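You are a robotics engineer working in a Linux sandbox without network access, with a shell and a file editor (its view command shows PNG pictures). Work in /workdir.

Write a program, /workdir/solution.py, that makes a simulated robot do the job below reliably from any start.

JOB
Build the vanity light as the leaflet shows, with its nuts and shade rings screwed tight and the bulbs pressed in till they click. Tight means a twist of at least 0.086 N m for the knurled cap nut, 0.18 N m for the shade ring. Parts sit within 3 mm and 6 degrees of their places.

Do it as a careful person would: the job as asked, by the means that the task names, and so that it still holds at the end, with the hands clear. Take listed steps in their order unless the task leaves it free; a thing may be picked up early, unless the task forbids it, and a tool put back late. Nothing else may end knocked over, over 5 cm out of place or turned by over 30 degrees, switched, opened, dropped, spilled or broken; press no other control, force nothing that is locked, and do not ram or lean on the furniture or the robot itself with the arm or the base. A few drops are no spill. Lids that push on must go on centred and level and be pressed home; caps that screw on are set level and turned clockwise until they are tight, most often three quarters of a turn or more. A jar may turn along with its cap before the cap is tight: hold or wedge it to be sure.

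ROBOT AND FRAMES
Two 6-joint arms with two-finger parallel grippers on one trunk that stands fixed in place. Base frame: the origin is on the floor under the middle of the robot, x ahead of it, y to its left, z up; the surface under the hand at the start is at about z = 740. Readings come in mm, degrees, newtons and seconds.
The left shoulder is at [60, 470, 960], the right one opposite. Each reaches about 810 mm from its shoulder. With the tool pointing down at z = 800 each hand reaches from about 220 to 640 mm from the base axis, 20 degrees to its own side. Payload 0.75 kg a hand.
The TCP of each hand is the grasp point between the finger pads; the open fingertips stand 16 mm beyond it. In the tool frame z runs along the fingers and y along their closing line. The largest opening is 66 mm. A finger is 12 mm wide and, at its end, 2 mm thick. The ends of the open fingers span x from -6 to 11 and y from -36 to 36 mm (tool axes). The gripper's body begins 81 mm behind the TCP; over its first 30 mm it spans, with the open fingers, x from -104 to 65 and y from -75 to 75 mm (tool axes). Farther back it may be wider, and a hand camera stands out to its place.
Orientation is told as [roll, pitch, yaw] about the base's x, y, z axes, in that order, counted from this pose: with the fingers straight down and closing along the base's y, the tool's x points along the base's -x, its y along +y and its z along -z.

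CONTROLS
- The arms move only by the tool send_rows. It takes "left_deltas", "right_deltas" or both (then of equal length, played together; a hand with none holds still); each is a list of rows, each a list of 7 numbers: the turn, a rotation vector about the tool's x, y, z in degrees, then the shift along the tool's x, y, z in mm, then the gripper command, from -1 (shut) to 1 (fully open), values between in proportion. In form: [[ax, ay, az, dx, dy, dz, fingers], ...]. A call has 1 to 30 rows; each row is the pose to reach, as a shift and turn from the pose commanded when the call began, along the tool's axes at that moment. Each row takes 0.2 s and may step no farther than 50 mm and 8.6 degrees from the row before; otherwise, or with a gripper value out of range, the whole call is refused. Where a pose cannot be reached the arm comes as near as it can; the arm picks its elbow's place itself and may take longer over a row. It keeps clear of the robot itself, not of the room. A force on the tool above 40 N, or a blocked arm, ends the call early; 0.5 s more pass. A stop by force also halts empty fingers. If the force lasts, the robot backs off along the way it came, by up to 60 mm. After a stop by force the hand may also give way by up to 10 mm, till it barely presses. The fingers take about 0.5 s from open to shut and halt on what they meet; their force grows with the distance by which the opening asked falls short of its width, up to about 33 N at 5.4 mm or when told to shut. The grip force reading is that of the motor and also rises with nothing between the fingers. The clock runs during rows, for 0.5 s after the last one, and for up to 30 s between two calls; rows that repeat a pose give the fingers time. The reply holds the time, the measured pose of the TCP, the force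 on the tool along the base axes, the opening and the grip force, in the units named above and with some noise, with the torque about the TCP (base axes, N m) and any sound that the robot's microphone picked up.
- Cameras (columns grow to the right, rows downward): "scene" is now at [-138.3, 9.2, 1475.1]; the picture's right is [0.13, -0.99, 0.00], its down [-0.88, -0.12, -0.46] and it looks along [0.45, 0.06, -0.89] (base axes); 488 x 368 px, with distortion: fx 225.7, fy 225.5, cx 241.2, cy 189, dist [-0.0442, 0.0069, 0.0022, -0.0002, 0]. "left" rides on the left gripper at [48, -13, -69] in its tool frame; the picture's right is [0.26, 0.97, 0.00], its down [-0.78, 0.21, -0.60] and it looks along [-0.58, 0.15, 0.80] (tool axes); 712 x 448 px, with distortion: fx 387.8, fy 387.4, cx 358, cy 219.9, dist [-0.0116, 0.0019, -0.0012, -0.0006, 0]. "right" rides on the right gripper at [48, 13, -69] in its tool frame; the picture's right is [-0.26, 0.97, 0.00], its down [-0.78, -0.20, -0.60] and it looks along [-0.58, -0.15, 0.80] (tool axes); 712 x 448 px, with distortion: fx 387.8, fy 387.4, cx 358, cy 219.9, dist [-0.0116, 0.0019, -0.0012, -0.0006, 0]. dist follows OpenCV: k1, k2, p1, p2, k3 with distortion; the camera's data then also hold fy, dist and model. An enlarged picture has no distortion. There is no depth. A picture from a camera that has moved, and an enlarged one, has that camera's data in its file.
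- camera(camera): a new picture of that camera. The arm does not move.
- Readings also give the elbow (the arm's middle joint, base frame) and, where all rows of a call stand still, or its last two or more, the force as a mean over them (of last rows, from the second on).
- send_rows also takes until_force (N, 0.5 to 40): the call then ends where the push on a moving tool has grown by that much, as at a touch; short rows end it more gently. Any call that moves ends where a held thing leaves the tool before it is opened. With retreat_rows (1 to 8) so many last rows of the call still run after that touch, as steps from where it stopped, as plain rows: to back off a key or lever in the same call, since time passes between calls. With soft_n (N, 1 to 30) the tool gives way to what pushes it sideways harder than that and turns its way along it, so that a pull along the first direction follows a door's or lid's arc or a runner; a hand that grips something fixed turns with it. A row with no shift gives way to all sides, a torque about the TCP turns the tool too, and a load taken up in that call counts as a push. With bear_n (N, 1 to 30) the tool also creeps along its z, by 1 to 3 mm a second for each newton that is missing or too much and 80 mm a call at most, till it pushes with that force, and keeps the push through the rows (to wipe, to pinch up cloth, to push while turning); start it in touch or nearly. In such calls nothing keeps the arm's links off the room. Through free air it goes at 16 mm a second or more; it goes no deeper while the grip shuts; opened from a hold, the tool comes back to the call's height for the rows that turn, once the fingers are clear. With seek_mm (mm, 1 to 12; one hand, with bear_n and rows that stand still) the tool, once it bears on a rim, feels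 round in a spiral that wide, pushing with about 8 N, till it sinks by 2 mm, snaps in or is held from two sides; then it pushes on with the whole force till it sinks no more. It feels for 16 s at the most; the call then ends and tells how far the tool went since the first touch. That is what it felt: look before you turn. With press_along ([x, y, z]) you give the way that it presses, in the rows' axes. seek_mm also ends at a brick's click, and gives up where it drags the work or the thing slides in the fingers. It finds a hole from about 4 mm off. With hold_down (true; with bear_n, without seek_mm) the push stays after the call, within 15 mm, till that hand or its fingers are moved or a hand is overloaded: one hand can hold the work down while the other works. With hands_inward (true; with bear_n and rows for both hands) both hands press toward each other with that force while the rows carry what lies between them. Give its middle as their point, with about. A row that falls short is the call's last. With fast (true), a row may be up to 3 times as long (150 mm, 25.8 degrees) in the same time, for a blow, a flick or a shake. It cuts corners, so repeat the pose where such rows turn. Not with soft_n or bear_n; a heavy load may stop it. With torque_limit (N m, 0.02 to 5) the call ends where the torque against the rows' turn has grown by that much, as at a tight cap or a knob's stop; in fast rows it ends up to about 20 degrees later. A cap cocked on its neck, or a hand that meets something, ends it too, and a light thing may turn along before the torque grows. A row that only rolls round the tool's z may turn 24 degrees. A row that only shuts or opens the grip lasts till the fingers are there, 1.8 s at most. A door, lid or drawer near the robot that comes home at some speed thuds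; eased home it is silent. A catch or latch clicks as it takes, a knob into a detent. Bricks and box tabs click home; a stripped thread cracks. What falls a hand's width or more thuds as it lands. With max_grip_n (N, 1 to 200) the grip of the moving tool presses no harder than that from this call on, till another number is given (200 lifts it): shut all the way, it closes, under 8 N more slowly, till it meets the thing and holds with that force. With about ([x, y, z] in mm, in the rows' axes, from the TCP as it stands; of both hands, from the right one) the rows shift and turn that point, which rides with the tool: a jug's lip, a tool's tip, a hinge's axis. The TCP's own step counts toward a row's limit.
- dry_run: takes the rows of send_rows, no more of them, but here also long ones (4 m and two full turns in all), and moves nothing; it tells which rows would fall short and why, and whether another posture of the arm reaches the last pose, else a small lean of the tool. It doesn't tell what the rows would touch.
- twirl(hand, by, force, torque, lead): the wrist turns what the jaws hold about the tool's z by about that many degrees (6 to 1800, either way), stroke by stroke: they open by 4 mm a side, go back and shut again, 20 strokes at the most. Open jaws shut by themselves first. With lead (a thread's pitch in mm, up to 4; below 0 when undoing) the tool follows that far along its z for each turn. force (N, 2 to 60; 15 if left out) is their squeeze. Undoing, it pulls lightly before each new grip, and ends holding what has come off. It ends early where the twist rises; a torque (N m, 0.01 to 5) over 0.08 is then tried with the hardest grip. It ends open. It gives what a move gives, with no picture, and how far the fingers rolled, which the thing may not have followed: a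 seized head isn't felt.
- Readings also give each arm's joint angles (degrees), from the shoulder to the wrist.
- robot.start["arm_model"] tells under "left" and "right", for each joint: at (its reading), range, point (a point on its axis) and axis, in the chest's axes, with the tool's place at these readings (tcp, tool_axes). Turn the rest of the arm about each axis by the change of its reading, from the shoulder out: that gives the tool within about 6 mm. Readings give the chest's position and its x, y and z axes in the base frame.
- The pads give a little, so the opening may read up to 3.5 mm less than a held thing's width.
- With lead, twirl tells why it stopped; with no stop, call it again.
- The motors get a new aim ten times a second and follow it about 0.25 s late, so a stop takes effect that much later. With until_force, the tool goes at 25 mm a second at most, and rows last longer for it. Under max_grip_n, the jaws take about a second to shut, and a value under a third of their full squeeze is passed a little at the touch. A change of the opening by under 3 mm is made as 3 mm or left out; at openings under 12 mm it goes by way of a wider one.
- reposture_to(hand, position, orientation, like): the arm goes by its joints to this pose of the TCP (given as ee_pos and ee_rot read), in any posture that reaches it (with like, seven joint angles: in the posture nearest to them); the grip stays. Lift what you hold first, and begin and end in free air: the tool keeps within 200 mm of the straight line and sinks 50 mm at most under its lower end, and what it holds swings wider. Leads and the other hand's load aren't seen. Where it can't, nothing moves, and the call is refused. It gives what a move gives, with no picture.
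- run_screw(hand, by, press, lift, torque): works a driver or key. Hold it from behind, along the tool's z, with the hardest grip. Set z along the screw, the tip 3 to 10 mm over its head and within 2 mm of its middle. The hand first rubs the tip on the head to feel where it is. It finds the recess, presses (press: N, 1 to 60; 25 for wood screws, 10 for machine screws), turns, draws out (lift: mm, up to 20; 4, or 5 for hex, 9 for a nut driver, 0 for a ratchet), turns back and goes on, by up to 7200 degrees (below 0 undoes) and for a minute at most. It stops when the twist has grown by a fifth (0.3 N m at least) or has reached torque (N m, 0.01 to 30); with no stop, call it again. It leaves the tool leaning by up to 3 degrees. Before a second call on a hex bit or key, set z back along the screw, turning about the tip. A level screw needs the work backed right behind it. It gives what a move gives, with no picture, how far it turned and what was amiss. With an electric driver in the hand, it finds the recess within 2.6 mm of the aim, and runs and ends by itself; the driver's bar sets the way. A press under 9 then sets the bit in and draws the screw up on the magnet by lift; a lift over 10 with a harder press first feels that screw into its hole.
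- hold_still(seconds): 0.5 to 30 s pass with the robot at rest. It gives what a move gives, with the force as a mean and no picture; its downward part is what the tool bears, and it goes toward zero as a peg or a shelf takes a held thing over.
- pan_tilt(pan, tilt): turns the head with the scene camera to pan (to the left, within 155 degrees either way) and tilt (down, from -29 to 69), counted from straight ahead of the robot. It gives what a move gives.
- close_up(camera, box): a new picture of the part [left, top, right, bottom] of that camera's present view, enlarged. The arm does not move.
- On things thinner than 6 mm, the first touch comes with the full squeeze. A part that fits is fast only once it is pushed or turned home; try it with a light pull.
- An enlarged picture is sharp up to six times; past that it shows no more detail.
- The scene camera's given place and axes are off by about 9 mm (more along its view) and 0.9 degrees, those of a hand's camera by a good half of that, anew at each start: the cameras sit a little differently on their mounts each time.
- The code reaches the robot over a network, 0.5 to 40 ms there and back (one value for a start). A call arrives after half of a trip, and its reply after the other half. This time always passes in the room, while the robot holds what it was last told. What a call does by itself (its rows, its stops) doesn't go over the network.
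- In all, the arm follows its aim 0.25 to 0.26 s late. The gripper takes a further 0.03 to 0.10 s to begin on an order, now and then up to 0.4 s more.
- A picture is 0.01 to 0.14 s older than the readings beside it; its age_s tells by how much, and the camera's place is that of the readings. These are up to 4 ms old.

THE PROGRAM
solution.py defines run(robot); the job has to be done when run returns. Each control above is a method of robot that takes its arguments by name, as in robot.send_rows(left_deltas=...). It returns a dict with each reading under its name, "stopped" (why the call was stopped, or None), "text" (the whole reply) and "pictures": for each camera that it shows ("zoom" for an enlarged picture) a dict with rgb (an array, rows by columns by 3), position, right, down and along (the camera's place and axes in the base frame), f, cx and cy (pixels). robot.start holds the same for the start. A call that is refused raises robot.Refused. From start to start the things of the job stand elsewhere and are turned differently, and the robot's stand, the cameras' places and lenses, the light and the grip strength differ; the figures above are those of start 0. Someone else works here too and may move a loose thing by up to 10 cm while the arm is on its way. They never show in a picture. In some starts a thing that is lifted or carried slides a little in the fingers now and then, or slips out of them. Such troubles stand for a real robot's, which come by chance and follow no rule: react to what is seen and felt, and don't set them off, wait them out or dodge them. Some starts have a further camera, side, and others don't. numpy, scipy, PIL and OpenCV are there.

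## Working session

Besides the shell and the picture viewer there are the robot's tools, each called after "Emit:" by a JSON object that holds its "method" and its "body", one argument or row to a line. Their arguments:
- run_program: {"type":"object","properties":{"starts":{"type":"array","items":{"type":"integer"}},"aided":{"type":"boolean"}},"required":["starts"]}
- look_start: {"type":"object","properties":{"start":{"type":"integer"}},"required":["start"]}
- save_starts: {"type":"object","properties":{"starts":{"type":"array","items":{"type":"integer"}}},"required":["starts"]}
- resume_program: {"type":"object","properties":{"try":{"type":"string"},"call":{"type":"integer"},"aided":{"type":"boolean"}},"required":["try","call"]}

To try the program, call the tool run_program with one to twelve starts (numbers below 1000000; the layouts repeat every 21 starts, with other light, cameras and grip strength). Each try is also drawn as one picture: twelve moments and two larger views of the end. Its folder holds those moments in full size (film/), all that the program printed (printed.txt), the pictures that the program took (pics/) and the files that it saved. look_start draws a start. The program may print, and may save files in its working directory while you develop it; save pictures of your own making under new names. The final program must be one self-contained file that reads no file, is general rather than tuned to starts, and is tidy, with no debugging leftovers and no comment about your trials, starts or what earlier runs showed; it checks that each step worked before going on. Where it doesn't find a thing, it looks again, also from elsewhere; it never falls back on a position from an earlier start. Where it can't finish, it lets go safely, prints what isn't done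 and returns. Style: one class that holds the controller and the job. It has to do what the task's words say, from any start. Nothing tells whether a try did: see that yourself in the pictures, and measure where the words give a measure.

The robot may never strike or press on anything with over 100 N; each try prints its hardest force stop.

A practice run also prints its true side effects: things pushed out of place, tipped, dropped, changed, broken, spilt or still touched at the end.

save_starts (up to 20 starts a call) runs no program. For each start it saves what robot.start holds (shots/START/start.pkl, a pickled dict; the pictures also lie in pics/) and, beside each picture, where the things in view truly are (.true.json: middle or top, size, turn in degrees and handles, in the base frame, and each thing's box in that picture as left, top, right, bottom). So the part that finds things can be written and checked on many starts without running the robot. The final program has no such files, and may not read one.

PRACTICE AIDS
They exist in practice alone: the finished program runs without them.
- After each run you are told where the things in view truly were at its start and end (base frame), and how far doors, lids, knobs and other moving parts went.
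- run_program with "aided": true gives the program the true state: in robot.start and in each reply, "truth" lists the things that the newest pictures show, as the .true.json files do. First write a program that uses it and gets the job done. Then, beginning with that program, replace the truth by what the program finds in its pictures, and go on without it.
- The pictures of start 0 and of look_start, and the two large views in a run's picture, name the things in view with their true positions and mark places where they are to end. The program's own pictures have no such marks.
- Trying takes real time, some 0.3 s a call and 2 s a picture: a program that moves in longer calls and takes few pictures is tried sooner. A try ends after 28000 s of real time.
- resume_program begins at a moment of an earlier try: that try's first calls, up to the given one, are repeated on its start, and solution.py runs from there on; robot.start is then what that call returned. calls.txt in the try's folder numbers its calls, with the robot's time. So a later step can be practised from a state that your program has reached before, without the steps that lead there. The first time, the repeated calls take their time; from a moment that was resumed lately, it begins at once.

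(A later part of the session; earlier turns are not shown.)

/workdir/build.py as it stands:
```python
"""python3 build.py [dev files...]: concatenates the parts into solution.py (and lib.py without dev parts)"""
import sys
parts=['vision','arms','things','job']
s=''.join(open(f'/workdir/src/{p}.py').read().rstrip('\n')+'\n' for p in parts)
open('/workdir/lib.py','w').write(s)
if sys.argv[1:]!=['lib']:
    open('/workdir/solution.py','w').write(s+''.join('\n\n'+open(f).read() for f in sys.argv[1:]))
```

```bash
cd /workdir && ls && for s in 5 26 47; do echo "== $s"; cat runs/012_start$s/notes.txt | cut -c1-220; ls runs/012_start$s runs/012_start$s/pics | head -60; done
```

```text
G.pkl
__pycache__
an1.py
an10.py
an11.py
an12.py
an13.py
an14.py
an15.py
an15b.py
an16.py
an17.py
an18.py
an19.py
an2.py
an20.py
an21.py
an3.py
an4.py
an5.py
an6.py
an7.py
an8.py
an9.py
build.py
dev.py
exp1.py
exp2.py
exp3.py
exp4.py
exp5.py
exp6.py
exp7.py
fingers.pkl
fric.pkl
harness.py
kin.py
lib.py
m1.png
m2.png
m3.png
models.py
mont.py
pics
poses.pkl
poses2.pkl
rp.py
runs
shots
solution.py
src
start0
truths.py
== 5
[10 7.5] [('lamp cover bar', (327.0, 50.0, 760.0)), ('socket cup', (344.0, -206.0, 758.0)), ('shade gasket', (573.0, 255.0, 759.0)), ('frosted dish shade', (370.0, 375.0, 766.0)), ('socket cup', (356.0, -387.0, 758.0)), 
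[10 7.5] mount 0.8230282041098149
[10 7.5] mount 0.7924550632528412
[13 12.0]    truth lamp cover bar [-116.   -0.   11.] in tool [ 3.56  1.35 73.97] -90.0 0
[13 12.0] fit bar 0.86 465 [ 3.26  3.85  0.64 -0.97 -0.06 -0.05] in tool [ 7.45  4.56 84.33]
[14 13.2] pre tcp [-111.43    4.33   47.45] err [ 1.36 -0.32 -0.18  0.07  0.06 -0.13] F [0.2, -1.9, 2.0] Tz -0.02 q6 35.1 gap 65.9 grip 0.0
[17 15.4] settle 0.7600583722514177
[18 16.3] at tcp [-114.53    5.54   20.8 ] err [-1.76  1.34 -0.84  0.09  0.04  0.01] F [-0.8, 1.9, 3.1] Tz 0.01 q6 34.7 gap 65.9 grip 0.1
[19 17.7] shut tcp [-114.22    5.73   20.42] err [-1.45  1.53 -1.22  0.19 -0.06 -0.08] F [-2.2, 4.3, 4.6] Tz 0.06 q6 34.7 gap 55.4 grip 32.8
[20 19.1] lifted tcp [-114.86    7.7    44.59] err [-0.65  1.97 -5.83  0.88  0.41 -0.33] F [0.3, -0.1, -6.8] Tz 0.04 q6 34.9 gap 55.4 grip 33.3
[21 19.1]    truth lamp cover bar [-119.    2.   35.] in tool [-4.99 -3.17  9.79] -90.0 1
[21 19.1] fit bar 0.88 546 [-1.47  2.29  0.38  0.11  0.47  0.03] in tool [ 0.67 -0.05 19.43]
[23 20.6] look 0.95 76 [ 1.66  0.18 -0.96  0.17 -0.02  0.03]
[23 20.6]    truth lamp cover bar [ -9.  -5. 102.] in tool [-5.29 -1.7   9.61] -90.0 2
[24 21.8] hover tcp [-3.24  0.11 81.31] err [-3.1   0.81 -2.11  0.3   0.44 -0.28] F [-1.8, 1.0, 9.0] Tz -0.03 q6 43.7 gap 55.4 grip 33.6
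[26 21.8]    truth lamp cover bar [-6. -6. 72.] in tool [-5.61 -2.06  9.32] -90.0 0
[26 21.8] fit bar 0.81 532 [-0.01 -0.24  0.01 -1.27 -0.1  -0.06] in tool [ 0.43 -0.05 19.42]
[29 24.0] settle 1.3738179019940926
[29 24.0] settled tcp [-1.62 -0.76 81.34] err [-1.53  0.13 -2.06 -0.91 -0.48 -0.06] F [-3.3, 2.9, 4.9] Tz -0.1 q6 43.1 gap 55.4 grip 32.5
[30 24.9] down 10 tcp [-0.49 -1.77 81.38] err [-0.4  -0.88  7.98 -0.71 -0.59 -0.13] F [-11.9, 12.4, 7.1] Tz 0.0 q6 43.1 gap 55.4 grip 33.1
[31 41.9]    > send_rows the left tool went since the first touch: [3.3, 4.9, -1.8]
[31 41.9] send_rows tcp [ 2.6   3.25 79.66] err None F [-9.0, 17.5, 0.8] Tz -0.02 q6 42.8 gap 55.4 grip 32.5
[32 42.8] open tcp [-5.05 -5.62 80.32] err None F [-10.9, 11.3, -0.2] Tz -0.01 q6 42.7 gap 65.9 grip 0.2
[34 43.7] look 0.69 799 [ 2.18  5.97  2.17 -0.67  0.61 -0.31]
[35 43.7] KEPT 35
[36 45.7] best 2 0.07124313179745158 [ 23.12  28.47 110.57  -0.12  39.47   1.65] 392.6165039331023
[38 47.0]    truth knurled cap nut [ -23. -370.   10.] in tool [ 3.78  2.93 75.42] 90.0 0
[38 47.0] fit nut 0.41 61 [-3.23 -4.13 -0.55  0.29 -0.22  0.  ] in tool [ 8.22  0.12 85.97]
[38 47.0] Traceback (most recent call last):
  File "solution.py", line 849, in run
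    try: job.main()
         ~~~~~~~~^^
  File "solution.py", line 814, in main
    self.survey(); [self.nut,self.ring,self.bulb][int(os.getcwd().split('start')[-1])//21]()
                   ~~~~~~~~~~~~~~~~~~~~~~~~~~~~~~~~~~~~~~~~~~~~~~~~~~~~~~~~~~~~~~~~~~~~~~~^^
  File "solution.py", line 784, in nut
    self.upright(R,'nut','nut',420,-320,3,34); T=self.onto(R,-70,STUD_TOP+3,q6=-2)
    ~~~~~~~~~~~~^^^^^^^^^^^^^^^^^^^^^^^^^^^^^
  File "solution.py", line 764, in upright
    grip=pose([0,0,tips+16],DOWN)@pose([-1.5,0,0]); self.pick(a,kind,self.spun(a,self.foot(name,x,y),grip,q6),grip,open_to,**k)
                                                    ~~~~~~~~~^^^^^^^^^^^^^^^^^^^^^^^^^^^^^^^^^^^^^^^^^^^^^^^^^^^^^^^^^^^^^^^^^^
  File "solution.py", line 732, in pick
    self.fly(a,P@grip@pose([0,0,-65]),open_to); P=self.fitpart(self.look(a),kind,P,spread); T=P@grip
                                                  ~~~~~~~~~~~~^^^^^^^^^^^^^^^^^^^^^^^^^^^^
  File "solution.py", line 728, in fitpart
    self.note('fit',kind,round(f.score,2),f.count,difference(P,T)*D6,'in tool',(inverse(v.tool)@P)[:3,3]); assert f.score>least; return P
                                                                                                                  ^^^^^^^^^^^^^
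AssertionError

[38 47.0] real seconds 159
runs/012_start5:
calls.txt
film
film.png
log.pkl
notes.txt
pics
printed.txt
solution.py
state_35.pkl

runs/012_start5/pics:
000_left.json
000_left.png
000_right.json
000_right.png
000_scene.json
000_scene.png
003_left.json
003_left.png
004_right.json
004_right.png
007_left.json
007_left.png
008_right.json
008_right.png
010_left.json
010_left.png
011_right.json
011_right.png
015_left.json
015_left.png
024_left.json
024_left.png
026_left.json
026_left.png
028_left.json
028_left.png
029_zoom.json
029_zoom.png
039_left.json
039_left.png
040_zoom.json
040_zoom.png
044_right.json
044_right.png
== 26
[10 7.3] [('lamp cover bar', (327.0, 50.0, 760.0)), ('socket cup', (344.0, -206.0, 758.0)), ('shade gasket', (573.0, 255.0, 759.0)), ('frosted dish shade', (370.0, 375.0, 766.0)), ('socket cup', (356.0, -387.0, 758.0)), 
[10 7.3] mount 0.8519550431565697
[10 7.3] mount 0.8313805907250809
[11 9.9] best 0 2.1556855583480825 [ 17.89  28.43 107.59   0.38  24.24  87.96] 404.703451862864
[13 12.2] fit shade 0.84 137 [-4.5  -2.44 -1.84 -0.28 -0.68 -0.03] in tool [  1.79  38.76 122.7 ]
[14 13.4] pre tcp [  48.84 -381.99   59.15] err [-0.52  2.25  1.79  0.21  0.27 -0.12] F [1.1, 0.5, 3.0] Tz -0.04 q6 89.1 gap 22.1 grip 0.1
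[17 15.5] settle 1.124840369074106
[18 16.4] at tcp [  58.69 -382.14   38.94] err [ 2.62  0.12  2.43  0.06 -0.52  0.09] F [-6.4, -1.4, 2.2] Tz 0.01 q6 89.0 gap 22.1 grip 0.1
[19 17.4] shut tcp [  59.09 -381.85   38.43] err [ 3.02  0.41  1.93  0.06 -0.52  0.09] F [-6.2, -1.4, 2.4] Tz 0.02 q6 89.0 gap 3.6 grip 26.8
[20 18.7] lifted tcp [  58.17 -382.56   66.68] err [-0.92 -0.71 -1.76 -0.15  0.16  0.1 ] F [0.8, -0.1, -6.7] Tz -0.01 q6 88.8 gap 3.6 grip 26.7
[21 18.7]    truth frosted dish shade [ 121. -359.   45.] in tool [ 3.62 55.82 42.41] 26.0 1
[21 18.7] fit shade 0.68 164 [ 1.21 -0.48  1.24  0.51  0.81 -0.45] in tool [ 3.7  44.56 56.66]
[23 20.4] look 0.66 89 [-7.44 -0.47  0.64 -0.01 -1.61  0.26]
[23 20.4]    truth frosted dish shade [   4. -139.  136.] in tool [ 3.75 50.53 40.64] 53.0 1
[24 21.6] hover tcp [ -40.16 -186.51  122.29] err [ 0.29 -1.2  -0.7  -0.03  0.14 -0.19] F [0.9, 1.1, 1.9] Tz -0.01 q6 89.0 gap 3.6 grip 27.3
[25 21.6] look 0.6 138 [ 0.85 -0.99 -1.69 -0.25 -0.08  0.44]
[26 21.6]    truth frosted dish shade [   1. -141.  100.] in tool [ 2.85 49.95 42.38] 53.0 1
[26 21.6] fit shade 0.69 175 [-0.18 -0.22 -0.02 -0.16  0.38 -0.11] in tool [ 3.67 44.28 56.59]
[29 23.9] settle 0.9232793696774623
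[29 23.9] settled tcp [ -40.36 -184.54  121.41] err [ 0.07  0.75 -1.2   0.15  0.08  0.11] F [0.2, 1.4, 1.7] Tz 0.03 q6 88.7 gap 3.6 grip 27.1
[30 24.8] down 10 tcp [ -40.99 -186.42  111.19] err [-0.55 -1.13 -1.43 -0.15 -0.08  0.09] F [2.4, 1.1, 2.2] Tz -0.01 q6 89.1 gap 3.6 grip 27.2
[31 25.9] down 26 tcp [ -42.71 -185.24   94.06] err [-2.28  0.04 -2.56 -0.03  0.33 -0.14] F [0.6, 1.4, 1.9] Tz -0.05 q6 89.4 gap 3.6 grip 26.6
[32 27.0] down 48 tcp [ -41.6  -185.95   73.99] err [-1.16 -0.66 -0.62 -0.19  0.17 -0.06] F [-0.6, -1.0, 3.2] Tz 0.0 q6 89.6 gap 3.6 grip 26.5
[33 27.0]    truth frosted dish shade [  -0. -141.   51.] in tool [ 2.82 50.03 42.25] 53.0 0
[34 27.9] open tcp [ -40.66 -186.19   72.87] err None F [1.0, 2.4, 3.0] Tz -0.02 q6 89.8 gap 15.5 grip 0.1
[36 28.9] look 0.49 273 [-1.8  -0.14  2.25 -0.83 -0.99  0.12]
[37 28.9] KEPT 37
[37 28.9] best 3 1.7909208989318732 [33.31 59.81 46.97 -0.47 71.24  1.48] 577.7394412366921
[39 31.1]    truth shade ring [ 105. -207.   10.] in tool [ 1.87  2.25 78.4 ] 80.0 0
[39 31.1] fit ring 0.65 216 [-1.35 -2.64 -0.39 -0.83  0.63  0.  ] in tool [ 4.36  0.69 88.8 ]
[40 32.2] pre tcp [ 104.78 -209.36   51.2 ] err [-0.74 -1.21  0.02 -0.16 -0.32  0.44] F [2.8, 1.1, 2.6] Tz -0.02 q6 1.3 gap 60.1 grip 0.1
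[43 34.4] settle 1.6208067875202423
[44 35.3] at tcp [ 102.75 -210.43   17.35] err [-2.44 -1.86 -4.23 -0.57  0.49 -0.08] F [-2.9, -2.2, 2.2] Tz 0.02 q6 1.8 gap 60.1 grip 0.0
[45 36.7] shut tcp [ 102.96 -209.83   16.72] err [-2.23 -1.26 -4.86 -0.33  0.29 -0.08] F [-2.1, -2.1, 6.8] Tz 0.03 q6 1.7 gap 44.2 grip 26.9
[46 38.0] lifted tcp [ 101.93 -211.01   44.1 ] err [-1.03 -1.19 -2.62 -0.29  0.3  -0.06] F [-1.5, -1.3, -4.3] Tz 0.04 q6 1.8 gap 44.2 grip 26.4
[47 38.0]    truth shade ring [ 104. -208.   37.] in tool [-3.76  1.21  7.  ] 80.0 0
[47 38.0] fit ring 0.76 336 [ 0.64  0.29  0.3   0.46 -0.22 -0.  ] in tool [-1.79 -0.09 16.77]
[47 38.0] best 4 0.042530740274577344 [45.68 43.32 63.65 -0.83 71.94  4.04] 545.1263724720235
[49 39.6] look 0.72 258 [ 0.03 -1.5  -0.39 -0.22  0.58  0.11]
[49 39.6]    truth shade ring [   2. -140.  126.] in tool [-1.87  0.46  7.44] 90.0 0
[50 40.8] hover tcp [  -1.65 -141.2    98.47] err [-0.32 -0.37 -1.32 -0.1  -0.12 -0.4 ] F [1.2, 1.9, 2.7] Tz -0.03 q6 4.2 gap 44.2 grip 26.7
[51 40.8] look 0.54 273 [ 0.16 -0.07 -2.21 -0.4   0.32 -0.17]
[52 40.8]    truth frosted dish shade [  -1. -141.   51.] in tool [-1.86 -0.14 48.54] 53.0 0
[52 40.8]    truth shade ring [  -1. -140.   91.] in tool [-2.04  0.22  8.53] 90.0 0
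[52 40.8] fit ring 0.74 336 [ 0.04  0.04 -0.13  0.04  0.1   0.  ] in tool [-1.85 -0.08 16.89]
[52 40.8] settle 0.3311317242186788
[52 40.8] settled tcp [  -1.65 -141.12   99.35] err [-0.26 -0.26 -0.56  0.09 -0.1  -0.34] F [1.2, 1.9, 2.7] Tz -0.03 q6 4.2 gap 44.2 grip 26.7
[53 41.8] down 7 tcp [  -1.73 -141.12   91.18] err [-0.34 -0.26 -1.73 -0.17  0.06  0.15] F [2.3, 1.6, 3.0] Tz 0.0 q6 3.8 gap 44.2 grip 27.0
[54 42.7] down 12 tcp [  -1.32 -141.22   89.66] err [ 0.07 -0.36  1.75 -0.04 -0.09  0.15] F [4.7, 4.1, 13.9] Tz -0.07 q6 3.8 gap 43.9 grip 26.2
[55 43.6] down 18 tcp [  -1.22 -141.02   88.55] err [ 0.17 -0.16  6.63  0.17 -0.18  0.14] F [1.0, -0.1, 16.5] Tz -0.03 q6 3.7 gap 43.9 grip 27.3
[56 43.6]    truth frosted dish shade [  -1. -141.   51.] in tool [-1.07 -0.06 37.64] 53.0 0
[56 43.6]    truth shade ring [   0. -140.   81.] in tool [-2.2  -0.24  7.63] 92.0 0
[56 43.6] KEPT 56
[57 104.6]    > twirl fingers rolled: 160.0
[57 104.6]    > twirl strokes: 5
[57 104.6] twirl tcp [   3.4  -136.63   75.09] err None F [2.1, 2.2, 2.1] Tz -0.01 q6 151.6 gap 66.0 grip 0.1
[58 104.6]    truth frosted dish shade [  -1. -141.   51.] in tool [-4.24 -2.23 24.13] 53.0 0
[58 104.6]    truth shade ring [   0. -140.   80.] in tool [-3.46 -3.   -4.89] -67.0 0
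[59 105.5] open tcp [   2.39 -137.92   75.02] err None F [-6.5, -6.9, -0.4] Tz -0.01 q6 151.6 gap 56.1 grip 0.0
[61 106.4] look 0.45 412 [-1.02 -1.43 -1.73 -0.84 -0.09 -0.25]
[62 106.4]    truth frosted dish shade [  -1. -141.   51.] in tool [-2.82 -2.65 75.42] 53.0 0
[62 106.4]    truth shade ring [   0. -140.   80.] in tool [-2.16 -3.44 46.41] -67.0 0
[62 106.4] KEPT 62
[62 106.4] real seconds 234
runs/012_start26:
calls.txt
film
film.png
log.pkl
notes.txt
pics
printed.txt
solution.py
state_37.pkl
state_56.pkl
state_62.pkl

runs/012_start26/pics:
000_left.json
000_left.png
000_right.json
000_right.png
000_scene.json
000_scene.png
003_left.json
003_left.png
004_right.json
004_right.png
007_left.json
007_left.png
008_right.json
008_right.png
010_left.json
010_left.png
011_right.json
011_right.png
015_right.json
015_right.png
024_right.json
024_right.png
026_right.json
026_right.png
028_right.json
028_right.png
029_zoom.json
029_zoom.png
037_right.json
037_right.png
041_right.json
041_right.png
042_zoom.json
042_zoom.png
044_right.json
044_right.png
054_right.json
054_right.png
056_right.json
056_right.png
058_right.json
058_right.png
059_zoom.json
059_zoom.png
064_right.json
064_right.png
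== 47
[10 7.8] [('lamp cover bar', (327.0, 50.0, 760.0)), ('socket cup', (344.0, -206.0, 758.0)), ('shade gasket', (573.0, 255.0, 759.0)), ('frosted dish shade', (370.0, 375.0, 766.0)), ('socket cup', (356.0, -387.0, 758.0)), 
[10 7.8] mount 0.8174218342162348
[10 7.8] mount 0.7606637346602512
[11 10.4] best 34 0.040435425303413625 [-22.47  54.97  56.33  -3.2   68.94  -1.43] 559.3826296983929
[13 12.7]    truth shade gasket [130. 205.  10.] in tool [-0.33  0.97 76.12] 90.0 0
[13 12.7] fit gasket 0.25 181 [ 2.54 -1.56 -4.18  0.1   0.03 -0.  ] in tool [-3.25  0.41 82.3 ]
[13 12.7] Traceback (most recent call last):
  File "solution.py", line 849, in run
    try: job.main()
         ~~~~~~~~^^
  File "solution.py", line 814, in main
    self.survey(); [self.nut,self.ring,self.bulb][int(os.getcwd().split('start')[-1])//21]()
                   ~~~~~~~~~~~~~~~~~~~~~~~~~~~~~~~~~~~~~~~~~~~~~~~~~~~~~~~~~~~~~~~~~~~~~~~^^
  File "solution.py", line 800, in bulb
    self.upright(L,'gasket','gasket',573,255,-1.5,64); T=self.onto(L,0,SOCKET_TOP+3); self.down(L,T,[8,25]); self.look(L); self.leave(L,60,'gasket',0,35)
    ~~~~~~~~~~~~^^^^^^^^^^^^^^^^^^^^^^^^^^^^^^^^^^^^^
  File "solution.py", line 764, in upright
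    grip=pose([0,0,tips+16],DOWN)@pose([-1.5,0,0]); self.pick(a,kind,self.spun(a,self.foot(name,x,y),grip,q6),grip,open_to,**k)
                                                    ~~~~~~~~~^^^^^^^^^^^^^^^^^^^^^^^^^^^^^^^^^^^^^^^^^^^^^^^^^^^^^^^^^^^^^^^^^^
  File "solution.py", line 732, in pick
    self.fly(a,P@grip@pose([0,0,-65]),open_to); P=self.fitpart(self.look(a),kind,P,spread); T=P@grip
                                                  ~~~~~~~~~~~~^^^^^^^^^^^^^^^^^^^^^^^^^^^^
  File "solution.py", line 728, in fitpart
    self.note('fit',kind,round(f.score,2),f.count,difference(P,T)*D6,'in tool',(inverse(v.tool)@P)[:3,3]); assert f.score>least; return P
                                                                                                                  ^^^^^^^^^^^^^
AssertionError

[13 12.7] real seconds 64
runs/012_start47:
calls.txt
film
film.png
log.pkl
notes.txt
pics
printed.txt
solution.py

runs/012_start47/pics:
000_left.json
000_left.png
000_right.json
000_right.png
000_scene.json
000_scene.png
000_side.json
000_side.png
003_left.json
003_left.png
004_right.json
004_right.png
007_left.json
007_left.png
008_right.json
008_right.png
010_left.json
010_left.png
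011_right.json
011_right.png
015_left.json
015_left.png
```

```bash
cd /workdir && wc -l src/*.py exp7.py harness.py build.py && cat src/vision.py
```

```text
   82 src/arms.py
  211 src/job.py
   32 src/things.py
  357 src/vision.py
  130 exp7.py
   36 harness.py
    7 build.py
  855 total
import math
from types import SimpleNamespace as Record

import cv2
import numpy as np
from scipy.spatial import ConvexHull
from scipy.spatial.transform import Rotation

UP = np.array([0.0, 0.0, 1.0])


# ---------------------------------------------------------------- poses (4 x 4, mm and radians)

def unit(v):
    v = np.asarray(v, float)
    return v / np.maximum(np.linalg.norm(v, axis=-1, keepdims=True), 1e-12)


def turn(rotvec):
    return cv2.Rodrigues(np.asarray(rotvec, float))[0]


def rotvec(R):
    return Rotation.from_matrix(R[:3, :3]).as_rotvec()


def pose(position=(0, 0, 0), R=None):
    T = np.eye(4)
    T[:3, 3] = position
    if R is not None:
        T[:3, :3] = R[:3, :3]
    return T


def inverse(T):
    return pose(-T[:3, :3].T @ T[:3, 3], T[:3, :3].T)


def carry(T, points):
    return np.asarray(points, float) @ T[:3, :3].T + T[:3, 3]


def shifted(T, by):
    return pose(T[:3, 3] + by, T)


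def swing(a, b):
    """The smallest rotation that takes direction a to direction b."""
    a, b = unit(a), unit(b)
    axis = np.cross(a, b)
    if np.linalg.norm(axis) < 1e-9 and a @ b < 0:
        axis = np.cross(a, np.eye(3)[np.argmin(abs(a))])
        return turn(unit(axis) * math.pi)
    return turn(unit(axis) * math.atan2(np.linalg.norm(axis), a @ b))


def degrees_between(a, b):
    return math.degrees(math.acos(np.clip(unit(a) @ unit(b), -1, 1)))


def difference(A, B):
    """Shift and rotation vector from pose B to pose A, in their common frame."""
    return np.r_[A[:3, 3] - B[:3, 3], rotvec(A[:3, :3] @ B[:3, :3].T)]


def moved(T, step):
    """The inverse of difference: T shifted, and turned about its own origin."""
    return pose(T[:3, 3] + step[:3], turn(step[3:]) @ T[:3, :3])


def lever(arm):
    """Takes a shift and turn at one point to the shift and turn at another, arm away from it."""
    B = np.eye(6)
    B[:3, 3:] = np.cross(np.eye(3), arm).T
    return B


def too_long(rows):
    """Whether any of these rows steps farther than a plain row may."""
    rows = np.vstack([np.zeros(7), rows])
    turns = Rotation.from_rotvec(rows[:, :3], degrees=True)
    return (np.linalg.norm(np.diff(rows[:, 3:6], axis=0), axis=1).max() > 49.5
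            or np.degrees((turns[:-1].inv() * turns[1:]).magnitude()).max() > 8.5)


# ---------------------------------------------------------------- shapes

def lathe(profile, rims, walls):
    """A solid of revolution about z. The profile (r, z) runs anticlockwise; rims lists the corners
    that show as edges, walls the segments whose outline shows."""
    P = np.array(profile, float)
    D = np.roll(P, -1, 0) - P
    N = unit(np.c_[D[:, 1], -D[:, 0]])
    return Record(kind="lathe", P=P, D=D, N=N, rims=list(rims), walls=list(walls),
                  middle=np.array([0, 0, (P[:, 1].min() + P[:, 1].max()) / 2]),
                  size=math.hypot(P[:, 0].max(), np.ptp(P[:, 1]) / 2))


def block(length, width, low, high, holes=(), feet=True):
    """A box along y, with round holes (y, radius) in its top."""
    x, y = width / 2, length / 2
    ring = [(-x, -y), (x, -y), (x, y), (-x, y)]
    lines = []
    for a, b in zip(ring, ring[1:] + ring[:1]):
        lines += [((*a, high), (*b, high)), ((*a, low), (*a, high))]
        if feet:
            lines.append(((*a, low), (*b, low)))
    return Record(kind="block", lines=np.array(lines, float), holes=list(holes), top=high,
                  normals=np.r_[np.eye(3), -np.eye(3)], offsets=np.array([x, y, high, x, y, -low]),
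                  middle=np.array([0, 0, (low + high) / 2]), size=math.hypot(x, y, (high - low) / 2))


def hull(corners, lines=()):
    """A convex solid; lines are the pairs of corners whose edge shows."""
    corners = np.array(corners, float)
    faces = np.unique(ConvexHull(corners).equations.round(6), axis=0)
    middle = (corners.min(0) + corners.max(0)) / 2
    return Record(kind="block", lines=corners[np.array(lines, int).reshape(-1, 2)], holes=[], normals=faces[:, :3],
                  offsets=-faces[:, 3], middle=middle, size=np.linalg.norm(corners - middle, axis=1).max())


def circle(radius, step):
    a = np.linspace(0, 2 * math.pi, int(np.clip(2 * math.pi * radius / step, 12, 120)), endpoint=False)
    return np.c_[np.cos(a), np.sin(a), 0 * a], np.c_[-np.sin(a), np.cos(a), 0 * a]


def outline(shape, eye, step):
    """Points on a shape's edges as seen from eye: places, tangents and the way out of the solid."""
    found = []
    if shape.kind == "block":
        for a, b in shape.lines:
            n = max(int(np.linalg.norm(b - a) / (1.5 * step)), 1)
            X = a + (b - a) * ((np.arange(n) + 0.5) / n)[:, None]
            found.append((X, np.tile(unit(b - a), (n, 1)), 0 * X))
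        for y, radius in shape.holes:
            out, along = circle(radius, step)
            found.append((out * radius + [0, y, shape.top], along, 0 * out))
    else:
        for i in shape.rims:
            (r, z), n = shape.P[i], unit(shape.N[i] + shape.N[i - 1])
            out, along = circle(r, step)
            found.append((out * r + [0, 0, z], along, out * n[0] + UP * n[1]))
        reach, bearing = math.hypot(eye[0], eye[1]), math.atan2(eye[1], eye[0])
        for i in shape.walls:
            n = max(int(round(np.linalg.norm(shape.D[i]) / step)), 1)
            r, z = (shape.P[i] + shape.D[i] * ((np.arange(n) + 0.5) / n)[:, None]).T
            nr, nz = shape.N[i]
            c = (nr * r - nz * (eye[2] - z)) / (nr * reach + 1e-9)
            r, z, c = (v[abs(c) < 0.97] for v in (r, z, c))
            for side in (1, -1):
                a = bearing + side * np.arccos(c)
                out = np.c_[np.cos(a), np.sin(a), 0 * a]
                X, N = out * r[:, None] + UP * z[:, None], out * nr + UP * nz
                found.append((X, unit(np.cross(N, eye - X)), N))
    return [np.concatenate(v) for v in zip(*found)] if found else [np.zeros((0, 3))] * 3


def hides(shape, points, eye):
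    """Which points the shape hides from eye (all in the shape's frame)."""
    hidden = np.zeros(len(points), bool)
    rays = unit(eye - points)
    to = shape.middle - points
    along = np.maximum((to * rays).sum(1), 0)
    near = np.linalg.norm(to - rays * along[:, None], axis=1) < shape.size + 1
    X, V = points[near], rays[near]
    if shape.kind == "block":
        rate = V @ shape.normals.T
        t = (shape.offsets - 0.3 - X @ shape.normals.T) / np.where(abs(rate) < 1e-9, 1e-9, rate)
        hidden[near] = np.where(rate < 0, t, 0).max(1, initial=0) < np.where(rate >= 0, t, 1e9).min(1, initial=1e9)
        return hidden
    r0, z0 = shape.P.T
    dr, dz = shape.D.T
    dz = np.where(abs(dz) < 1e-3, 1e-3, dz)
    s0, s1 = (X[:, 2:] - z0) / dz, V[:, 2:] / dz
    p, q = r0 + dr * s0, dr * s1
    a = (V[:, :2] ** 2).sum(1)[:, None] - q * q
    b = (X[:, :2] * V[:, :2]).sum(1)[:, None] - p * q
    root = b * b - a * ((X[:, :2] ** 2).sum(1)[:, None] - p * p)
    for sign in (1, -1):
        t = (sign * np.sqrt(abs(root)) - b) / np.where(abs(a) < 1e-12, 1e-12, a)
        s = s0 + s1 * t
        hidden[near] |= ((root > 0) & (t > 0) & (s >= 0) & (s <= 1)).any(1)
    return hidden


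# ---------------------------------------------------------------- pictures

def view_of(picture):
    """A picture made ready for edge finding. T is the camera's pose: x right, y down, z along."""
    u, _, vt = np.linalg.svd(np.array([picture[k] for k in ("right", "down", "along")], float).T)
    rgb = np.asarray(picture["rgb"])
    image = cv2.GaussianBlur(np.log(rgb.astype(np.float32) + 25), (0, 0), 0.8)
    return Record(T=pose(picture["position"], u @ vt), rgb=rgb, image=image, size=np.array(rgb.shape[1::-1]),
                  f=np.array([picture["f"], picture.get("fy", picture["f"])], float),
                  c=np.array([picture["cx"], picture["cy"]], float),
                  dist=np.array(picture.get("dist", np.zeros(5)), float))


def pixels(view, X):
    """Where points given in the camera's frame show in the picture."""
    depth = np.maximum(X[..., 2], 1e-3)
    x, y = np.clip(X[..., 0] / depth, -2, 2), np.clip(X[..., 1] / depth, -2, 2)
    k1, k2, p1, p2, k3 = view.dist
    s = x * x + y * y
    k = 1 + s * (k1 + s * (k2 + s * k3))
    return np.stack([x * k + 2 * p1 * x * y + p2 * (s + 2 * x * x),
                     y * k + 2 * p2 * x * y + p1 * (s + 2 * y * y)], -1) * view.f + view.c


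def project(view, X):
    return pixels(view, carry(inverse(view.T), X))


def on_level(view, uv, z):
    """Where the rays through pixels meet the level z."""
    K = np.array([[view.f[0], 0, view.c[0]], [0, view.f[1], view.c[1]], [0, 0, 1]])
    xy = cv2.undistortPoints(np.asarray(uv, float).reshape(-1, 1, 2), K, view.dist)[:, 0]
    rays = np.c_[xy, np.ones(len(xy))] @ view.T[:3, :3].T
    return (view.T[:3, 3] + rays * ((z - view.T[2, 3]) / rays[:, 2:])).reshape(np.shape(uv)[:-1] + (3,))


def sample(image, uv):
    uv = np.asarray(uv, np.float32)
    flat = uv.reshape(-1, uv.shape[-2], 2)
    values = [cv2.remap(image, part, None, cv2.INTER_LINEAR, borderMode=cv2.BORDER_REPLICATE)
              for part in np.array_split(flat, len(flat) // 30000 + 1)]
    return np.concatenate(values).reshape(uv.shape[:-1] + image.shape[2:])


def edges_of(view, solids, screens=(), spacing=5.0):
    """The visible edge points of solids, a list of (shape, pose), with their pixels and normals there."""
    eye, found = view.T[:3, 3], []
    for shape, T in solids:
        own = carry(inverse(T), eye)
        distance = max(np.linalg.norm(own - shape.middle) - 0.5 * min(shape.size, 100), 40)
        X, along, out = outline(shape, own, spacing * distance / view.f[0])
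        found.append((carry(T, X), along @ T[:3, :3].T, out @ T[:3, :3].T))
    X, along, out = (np.concatenate(v) for v in zip(*found))
    C = carry(inverse(view.T), X)
    uv = pixels(view, C)
    keep = (C[:, 2] > 20) & (uv > 4).all(1) & (uv < view.size - 5).all(1)
    for shape, T in list(solids) + list(screens):
        back = inverse(T)
        keep[keep] = ~hides(shape, carry(back, (X + 0.4 * out)[keep]), carry(back, eye))
    X, uv = X[keep], uv[keep]
    tangent = unit(project(view, X + 0.1 * along[keep]) - uv)
    return Record(X=X, uv=uv, normal=np.c_[-tangent[:, 1], tangent[:, 0]], tangent=tangent)


def edge_strength(view, edges, reach):
    """The picture's contrast across each edge point, at each whole pixel up to reach to both sides."""
    steps = np.arange(-reach - 1, reach + 2)[None, :, None]
    line = edges.uv[:, None] + steps * edges.normal[:, None]
    colour = sum(sample(view.image, line + k * edges.tangent[:, None]) for k in (-1.5, 0, 1.5)) / 3
    return np.sqrt((((colour[:, 2:] - colour[:, :-2]) / 2) ** 2).mean(-1))


def edge_peaks(view, edges, reach):
    """For each edge point, the offsets (pixels) of the picture's edges near it and their worth (0 to 1)."""
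    s = edge_strength(view, edges, reach + 1)
    left, mid, right = s[:, :-2], s[:, 1:-1], s[:, 2:]
    offset = np.arange(-reach, reach + 1) + np.clip((right - left) / (2 * np.maximum(2 * mid - left - right, 1e-9)), -0.5, 0.5)
    worth = mid ** 2 / (mid ** 2 + 0.025 ** 2) * ((mid >= left) & (mid > right) & (mid > 0.008))
    return offset, worth


def normal_rows(view, edges, origin):
    """How each edge point moves across its edge (pixels) as its body shifts, or turns about origin."""
    C = carry(inverse(view.T), edges.X)
    n = edges.normal * view.f
    g = np.c_[n, -(n * C[:, :2]).sum(1) / C[:, 2]] / C[:, 2:] @ view.T[:3, :3].T
    return np.c_[g, np.cross(edges.X - origin, g)]


def fit_body(views, solids, T, spread, screens=(), reaches=(10, 6, 3, 2), prior=None, spacing=5.0):
    """Moves a body (solids posed in its frame, now at T) till its edges lie on those of the pictures.
    spread is the 6 x 6 covariance of the prior pose, in the terms of difference()."""
    prior = T if prior is None else prior
    stiffness = np.linalg.inv(spread)
    result = Record(T=T, score=0.0, count=0, information=np.zeros((6, 6)))
    for reach in reaches:
        rows, offsets, worths = [], [], []
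        for view in views:
            edges = edges_of(view, [(s, T @ P) for s, P in solids], list(screens) + getattr(view, "screens", []), spacing)
            if len(edges.X):
                offset, worth = edge_peaks(view, edges, reach + 2)
                rows.append(normal_rows(view, edges, T[:3, 3]))
                offsets.append(offset)
                worths.append(worth)
        if sum(map(len, rows)) < 8:
            return Record(T=T, score=0.0, count=0, information=np.zeros((6, 6)))
        J, offset, worth = np.concatenate(rows), np.concatenate(offsets), np.concatenate(worths)
        known, step = difference(T, prior), np.zeros(6)
        for width in np.geomspace(reach * 0.6, max(reach * 0.25, 0.7), 5):
            miss = offset - (J @ step)[:, None]
            vote = worth * np.exp(-0.5 * (miss / width) ** 2)
            total = vote.sum(1)
            target = (vote * offset).sum(1) / np.maximum(total, 1e-9)
            weight = total / (total + 0.15) * np.minimum(total + 0.2, 1) / (2.0 * max(width, 1))
            information = J.T @ (J * weight[:, None])
            step = np.linalg.solve(information + stiffness, J.T @ (weight * target) - stiffness @ known)
        T = moved(T, step)
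        miss = offset - (J @ step)[:, None]
        result = Record(T=T, score=float((worth * np.exp(-0.5 * (miss / 1.0) ** 2)).max(1).mean()), count=len(J),
                        information=information)
    return result


def spread_of(shift, degrees):
    return np.diag(np.r_[np.broadcast_to(shift, 3), np.radians(np.broadcast_to(degrees, 3))] ** 2)


def edge_maps(image, slack):
    """For each of eight directions, how clearly an edge with that normal passes within slack pixels."""
    gx, gy = (cv2.Sobel(image, cv2.CV_32F, i, 1 - i, ksize=3, scale=1 / 8) for i in (1, 0))
    xx, xy, yy = ((a * b).mean(-1) for a, b in ((gx, gx), (gx, gy), (gy, gy)))
    total, maps = xx + yy + 1e-9, []
    disc = cv2.getStructuringElement(cv2.MORPH_ELLIPSE, (2 * slack + 1,) * 2)
    for a in np.arange(8) * math.pi / 8:
        c, s = np.float32(math.cos(a)), np.float32(math.sin(a))
        across = c * c * xx + 2 * c * s * xy + s * s * yy
        clear = across / (across + np.float32(0.03 ** 2)) * (across / total) ** 4
        maps.append(cv2.GaussianBlur(cv2.dilate(clear, disc), (0, 0), 0.5 + 0.5 * slack))
    return np.array(maps)


def direction_bins(normals):
    return np.round(np.arctan2(normals[:, 1], normals[:, 0]) / (math.pi / 8)).astype(int) % 8


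def best_places(score, count, apart, least=0.0):
    """The (row, column) of the highest peaks of a score map."""
    score, found = score.copy(), []
    for _ in range(count):
        row, column = np.unravel_index(np.argmax(score), score.shape)
        if score[row, column] <= least:
            break
        found.append((row, column))
        score[max(row - apart, 0):row + apart + 1, max(column - apart, 0):column + apart + 1] = -1
    return found


def scored_shifts(view, edges, radius, count):
    """The shifts in the picture, up to radius pixels, under which the edge points fit it best, with their scores."""
    if not hasattr(view, "maps"):
        view.maps = edge_maps(cv2.resize(view.image, None, fx=0.5, fy=0.5, interpolation=cv2.INTER_AREA), 1)
    r = int(radius / 2) + 1
    maps = np.pad(view.maps, ((0, 0), (r + 1, r + 1), (r + 1, r + 1)), constant_values=0.25)
    score = np.zeros((2 * r + 1,) * 2, np.float32)
    for k, (u, v) in zip(direction_bins(edges.normal), np.round(edges.uv / 2 + 0.75).astype(int)):
        score += maps[k, v:v + 2 * r + 1, u:u + 2 * r + 1]
    return [(score[row, column] / len(edges.uv), 2.0 * np.array([column - r, row - r]))
            for row, column in best_places(score, count, 4)]


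def best_shifts(view, edges, radius, count):
    return [shift for _, shift in scored_shifts(view, edges, radius, count)]
```

```bash
cd /workdir && cat src/arms.py src/things.py
```

```text
# ---------------------------------------------------------------- the arms

DOWN = np.diag([-1.0, 1.0, -1.0])
UPPER_ARM, ELBOW_OFFSET, FOREARM, HAND = 300.0, 60.0, 300.0, 199.7
LIMITS = np.radians([[-170, -100, 8, -120, 18, -170], [170, 68.5, 165, 120, 122, 170]])
REACH = 594.0
LEAST_STEP = np.radians([0.05, 0.15, 0.15, 0.05, 0.05, 0.1])
OPENING, FINGERTIP = 66.0, 16.0
# What is unknown about an arm: its joints' zeros, the place of its foot, and that of its fingers.
ARM_SPREAD = np.r_[np.radians([1.0, 1.0, 1.0, 2.5, 2.0, 2.0]), [5, 3, 1], np.radians([0.25] * 3),
                   [0.7, 0.4, 0.8], np.radians([0.3] * 3)]


def spins(axis, angles):
    """Rotations about x, y or z (0, 1, 2), for one angle or many."""
    i, j = (axis + 1) % 3, (axis + 2) % 3
    R = np.zeros(np.shape(angles) + (3, 3))
    R[..., axis, axis] = 1
    R[..., i, i] = R[..., j, j] = np.cos(angles)
    R[..., j, i] = np.sin(angles)
    R[..., i, j] = -R[..., j, i]
    return R


def forward(q):
    """The tool's pose, counted from the shoulder, and how it shifts and turns with each joint."""
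    frames, R = [], np.eye(3)
    for axis, angle in zip((2, 1, 1, 2, 1, 2), q):
        R = R @ spins(axis, angle)
        frames.append(R)
    elbow = frames[1] @ [ELBOW_OFFSET, 0, UPPER_ARM]
    wrist = elbow + frames[2][:, 2] * FOREARM
    tcp = wrist + R[:, 2] * HAND
    axes = np.array([frame[:, axis] for frame, axis in zip(frames, (2, 1, 1, 2, 1, 2))])
    levers = tcp - np.array([0 * tcp, 0 * tcp, elbow, wrist, wrist, wrist])
    return pose(tcp, R), np.vstack([np.cross(axes, levers).T, axes.T])


def backward(T):
    """The joint angles for one tool pose or many, and the wrist's distance from the shoulder."""
    wrist = T[..., :3, 3] - HAND * T[..., :3, 2]
    distance = np.linalg.norm(wrist, axis=-1)
    upper, lean = math.hypot(UPPER_ARM, ELBOW_OFFSET), math.atan2(ELBOW_OFFSET, UPPER_ARM)
    bend = np.arccos(np.clip((distance ** 2 - upper ** 2 - FOREARM ** 2) / (2 * upper * FOREARM), -1, 0.995))
    waist = np.arctan2(wrist[..., 1], wrist[..., 0])
    shoulder = np.arccos(wrist[..., 2] / distance) - np.arctan2(FOREARM * np.sin(bend), upper + FOREARM * np.cos(bend))
    R = np.swapaxes(spins(2, waist) @ spins(1, shoulder + bend), -1, -2) @ T[..., :3, :3]
    return np.stack([waist, shoulder - lean, bend + lean, np.arctan2(R[..., 1, 2], R[..., 0, 2]),
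                     np.arccos(np.clip(R[..., 2, 2], -1, 1)), np.arctan2(R[..., 2, 1], -R[..., 2, 0])], -1), distance


def friction(q):
    """How far each joint's command leads it while it turns down (first row) or up (second row)."""
    reach = np.hypot(*forward(q)[0][:2, 3]) / 460
    return np.radians([[-0.17, -0.25 - 2.2 * reach, -0.8, -0.2, -0.35, -0.25], [0.17, -0.35 * reach, 0.2, 0.2, 0.28, 0.25]])


def camera_mount(side):
    """The hand camera's pose in the tool's frame, as drawn."""
    along = unit([-0.5777, 0.153 * side, 0.8018])
    right = unit(np.cross(along, UP))
    return pose([48, -13 * side, -69], np.c_[right, np.cross(along, right), along])


def fingers(gap, grown=0.0):
    """The ends of both fingers as solids in the tool's frame."""
    solids = []
    for side in (-1, 1):
        corners = [(x + grown * np.sign(x - 4), side * (gap / 2 + y), z)
                   for z, xs, ys in ((16.0 + grown, (9.2, -0.8), (-grown, 1.65 + grown)),
                                     (-29.0, (18.2, -16.5), (4.4 - grown, 21.6 + grown))) for y in ys for x in xs]
        solids.append(hull(corners, [(0, 1), (2, 6), (1, 5), (0, 4), (0, 2)]))
    return solids


def finger_screens(gap):
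    """Solids that cover all of the fingers that the hand's camera sees."""
    roots = [hull([(x, side * (gap / 2 + y), z) for y in (3.5, 26)
                   for x, z in ((19, -29), (-18, -29), (32, -45), (32, -70), (-33, -70))]) for side in (-1, 1)]
    return fingers(gap, 0.8) + roots


# ---------------------------------------------------------------- the things (each from the middle of its foot)

def arc(radius, height, middle, first, count):
    return [(radius * math.cos(a), middle + height * math.sin(a)) for a in np.radians(np.linspace(first, 90, count))]


def tube(outer, inner, height):
    return lathe([(inner, 0), (outer, 0), (outer, height), (inner, height)], [0, 1, 2, 3], [1])


TABLE, MAT = 740.0, 749.0
SOCKETS, STUDS = (-140.0, 0.0, 140.0), (-70.0, 70.0)
SOCKET_TOP, STUD_TOP, BAR_TOP = 80.0, 49.5, 38.0
SOCKET = lathe([(0, 33.8), (16, 33.8), (16, 78), (14.2, 80), (11.8, 80), (10.4, 78.4), (10.4, 68.2), (0, 68.2)], [1, 2, 5, 6], [1])
STUD = lathe([(0, 33.8), (2.4, 33.8), (2.4, 48.5), (0, 48.5)], [2], [1])
WOOD, PLATE = block(447.3, 98.5, 0, 15.5), block(398, 46.4, 15.5, 33.8)
FIXTURE = ([(WOOD, pose()), (PLATE, pose())] + [(SOCKET, pose([0, y, 0])) for y in SOCKETS]
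           + [(STUD, pose([0, y, 0])) for y in STUDS])
GLOBE = 51.6
SHAPES = {
    "bar": block(410, 56, 0, 22, holes=[(y, 17.0) for y in SOCKETS] + [(y, 3.6) for y in STUDS]),
    "nut": lathe([(0, 0), (8.85, 0)] + arc(8.85, 6.5, 13.5, 0, 8), [1, 2], range(1, 9)),
    "cup": lathe([(16.5, 0), (23, 0), (26.9, 6), (26.9, 17.5), (16.5, 17.5)], [0, 2, 3, 4], [2]),
    "gasket": lathe([(16.7, 0), (25.1, 0), (25.1, 4), (16.7, 4)], [1, 2, 3], [1]),
    "shade": lathe([(17, 0), (30, 0), (42, 6), (51.7, 14), (58.8, 24), (61.4, 33.8), (58.5, 33.8), (55.8, 24), (48.2, 15),
                    (39, 8), (29, 4.4), (17, 4.4)], [0, 5, 11], [2, 3, 4]),
    "ring": tube(22.7, 17.6, 19.6),
    "bulb": lathe([(0, 0), (8.5, 0), (10, 1.5), (10, 12), (13.5, 12), (13.7, 23.7)] + arc(22.5, 22.5, GLOBE, -46.5, 15),
                  [1, 4, 6], [2] + list(range(4, 20))),
}
```

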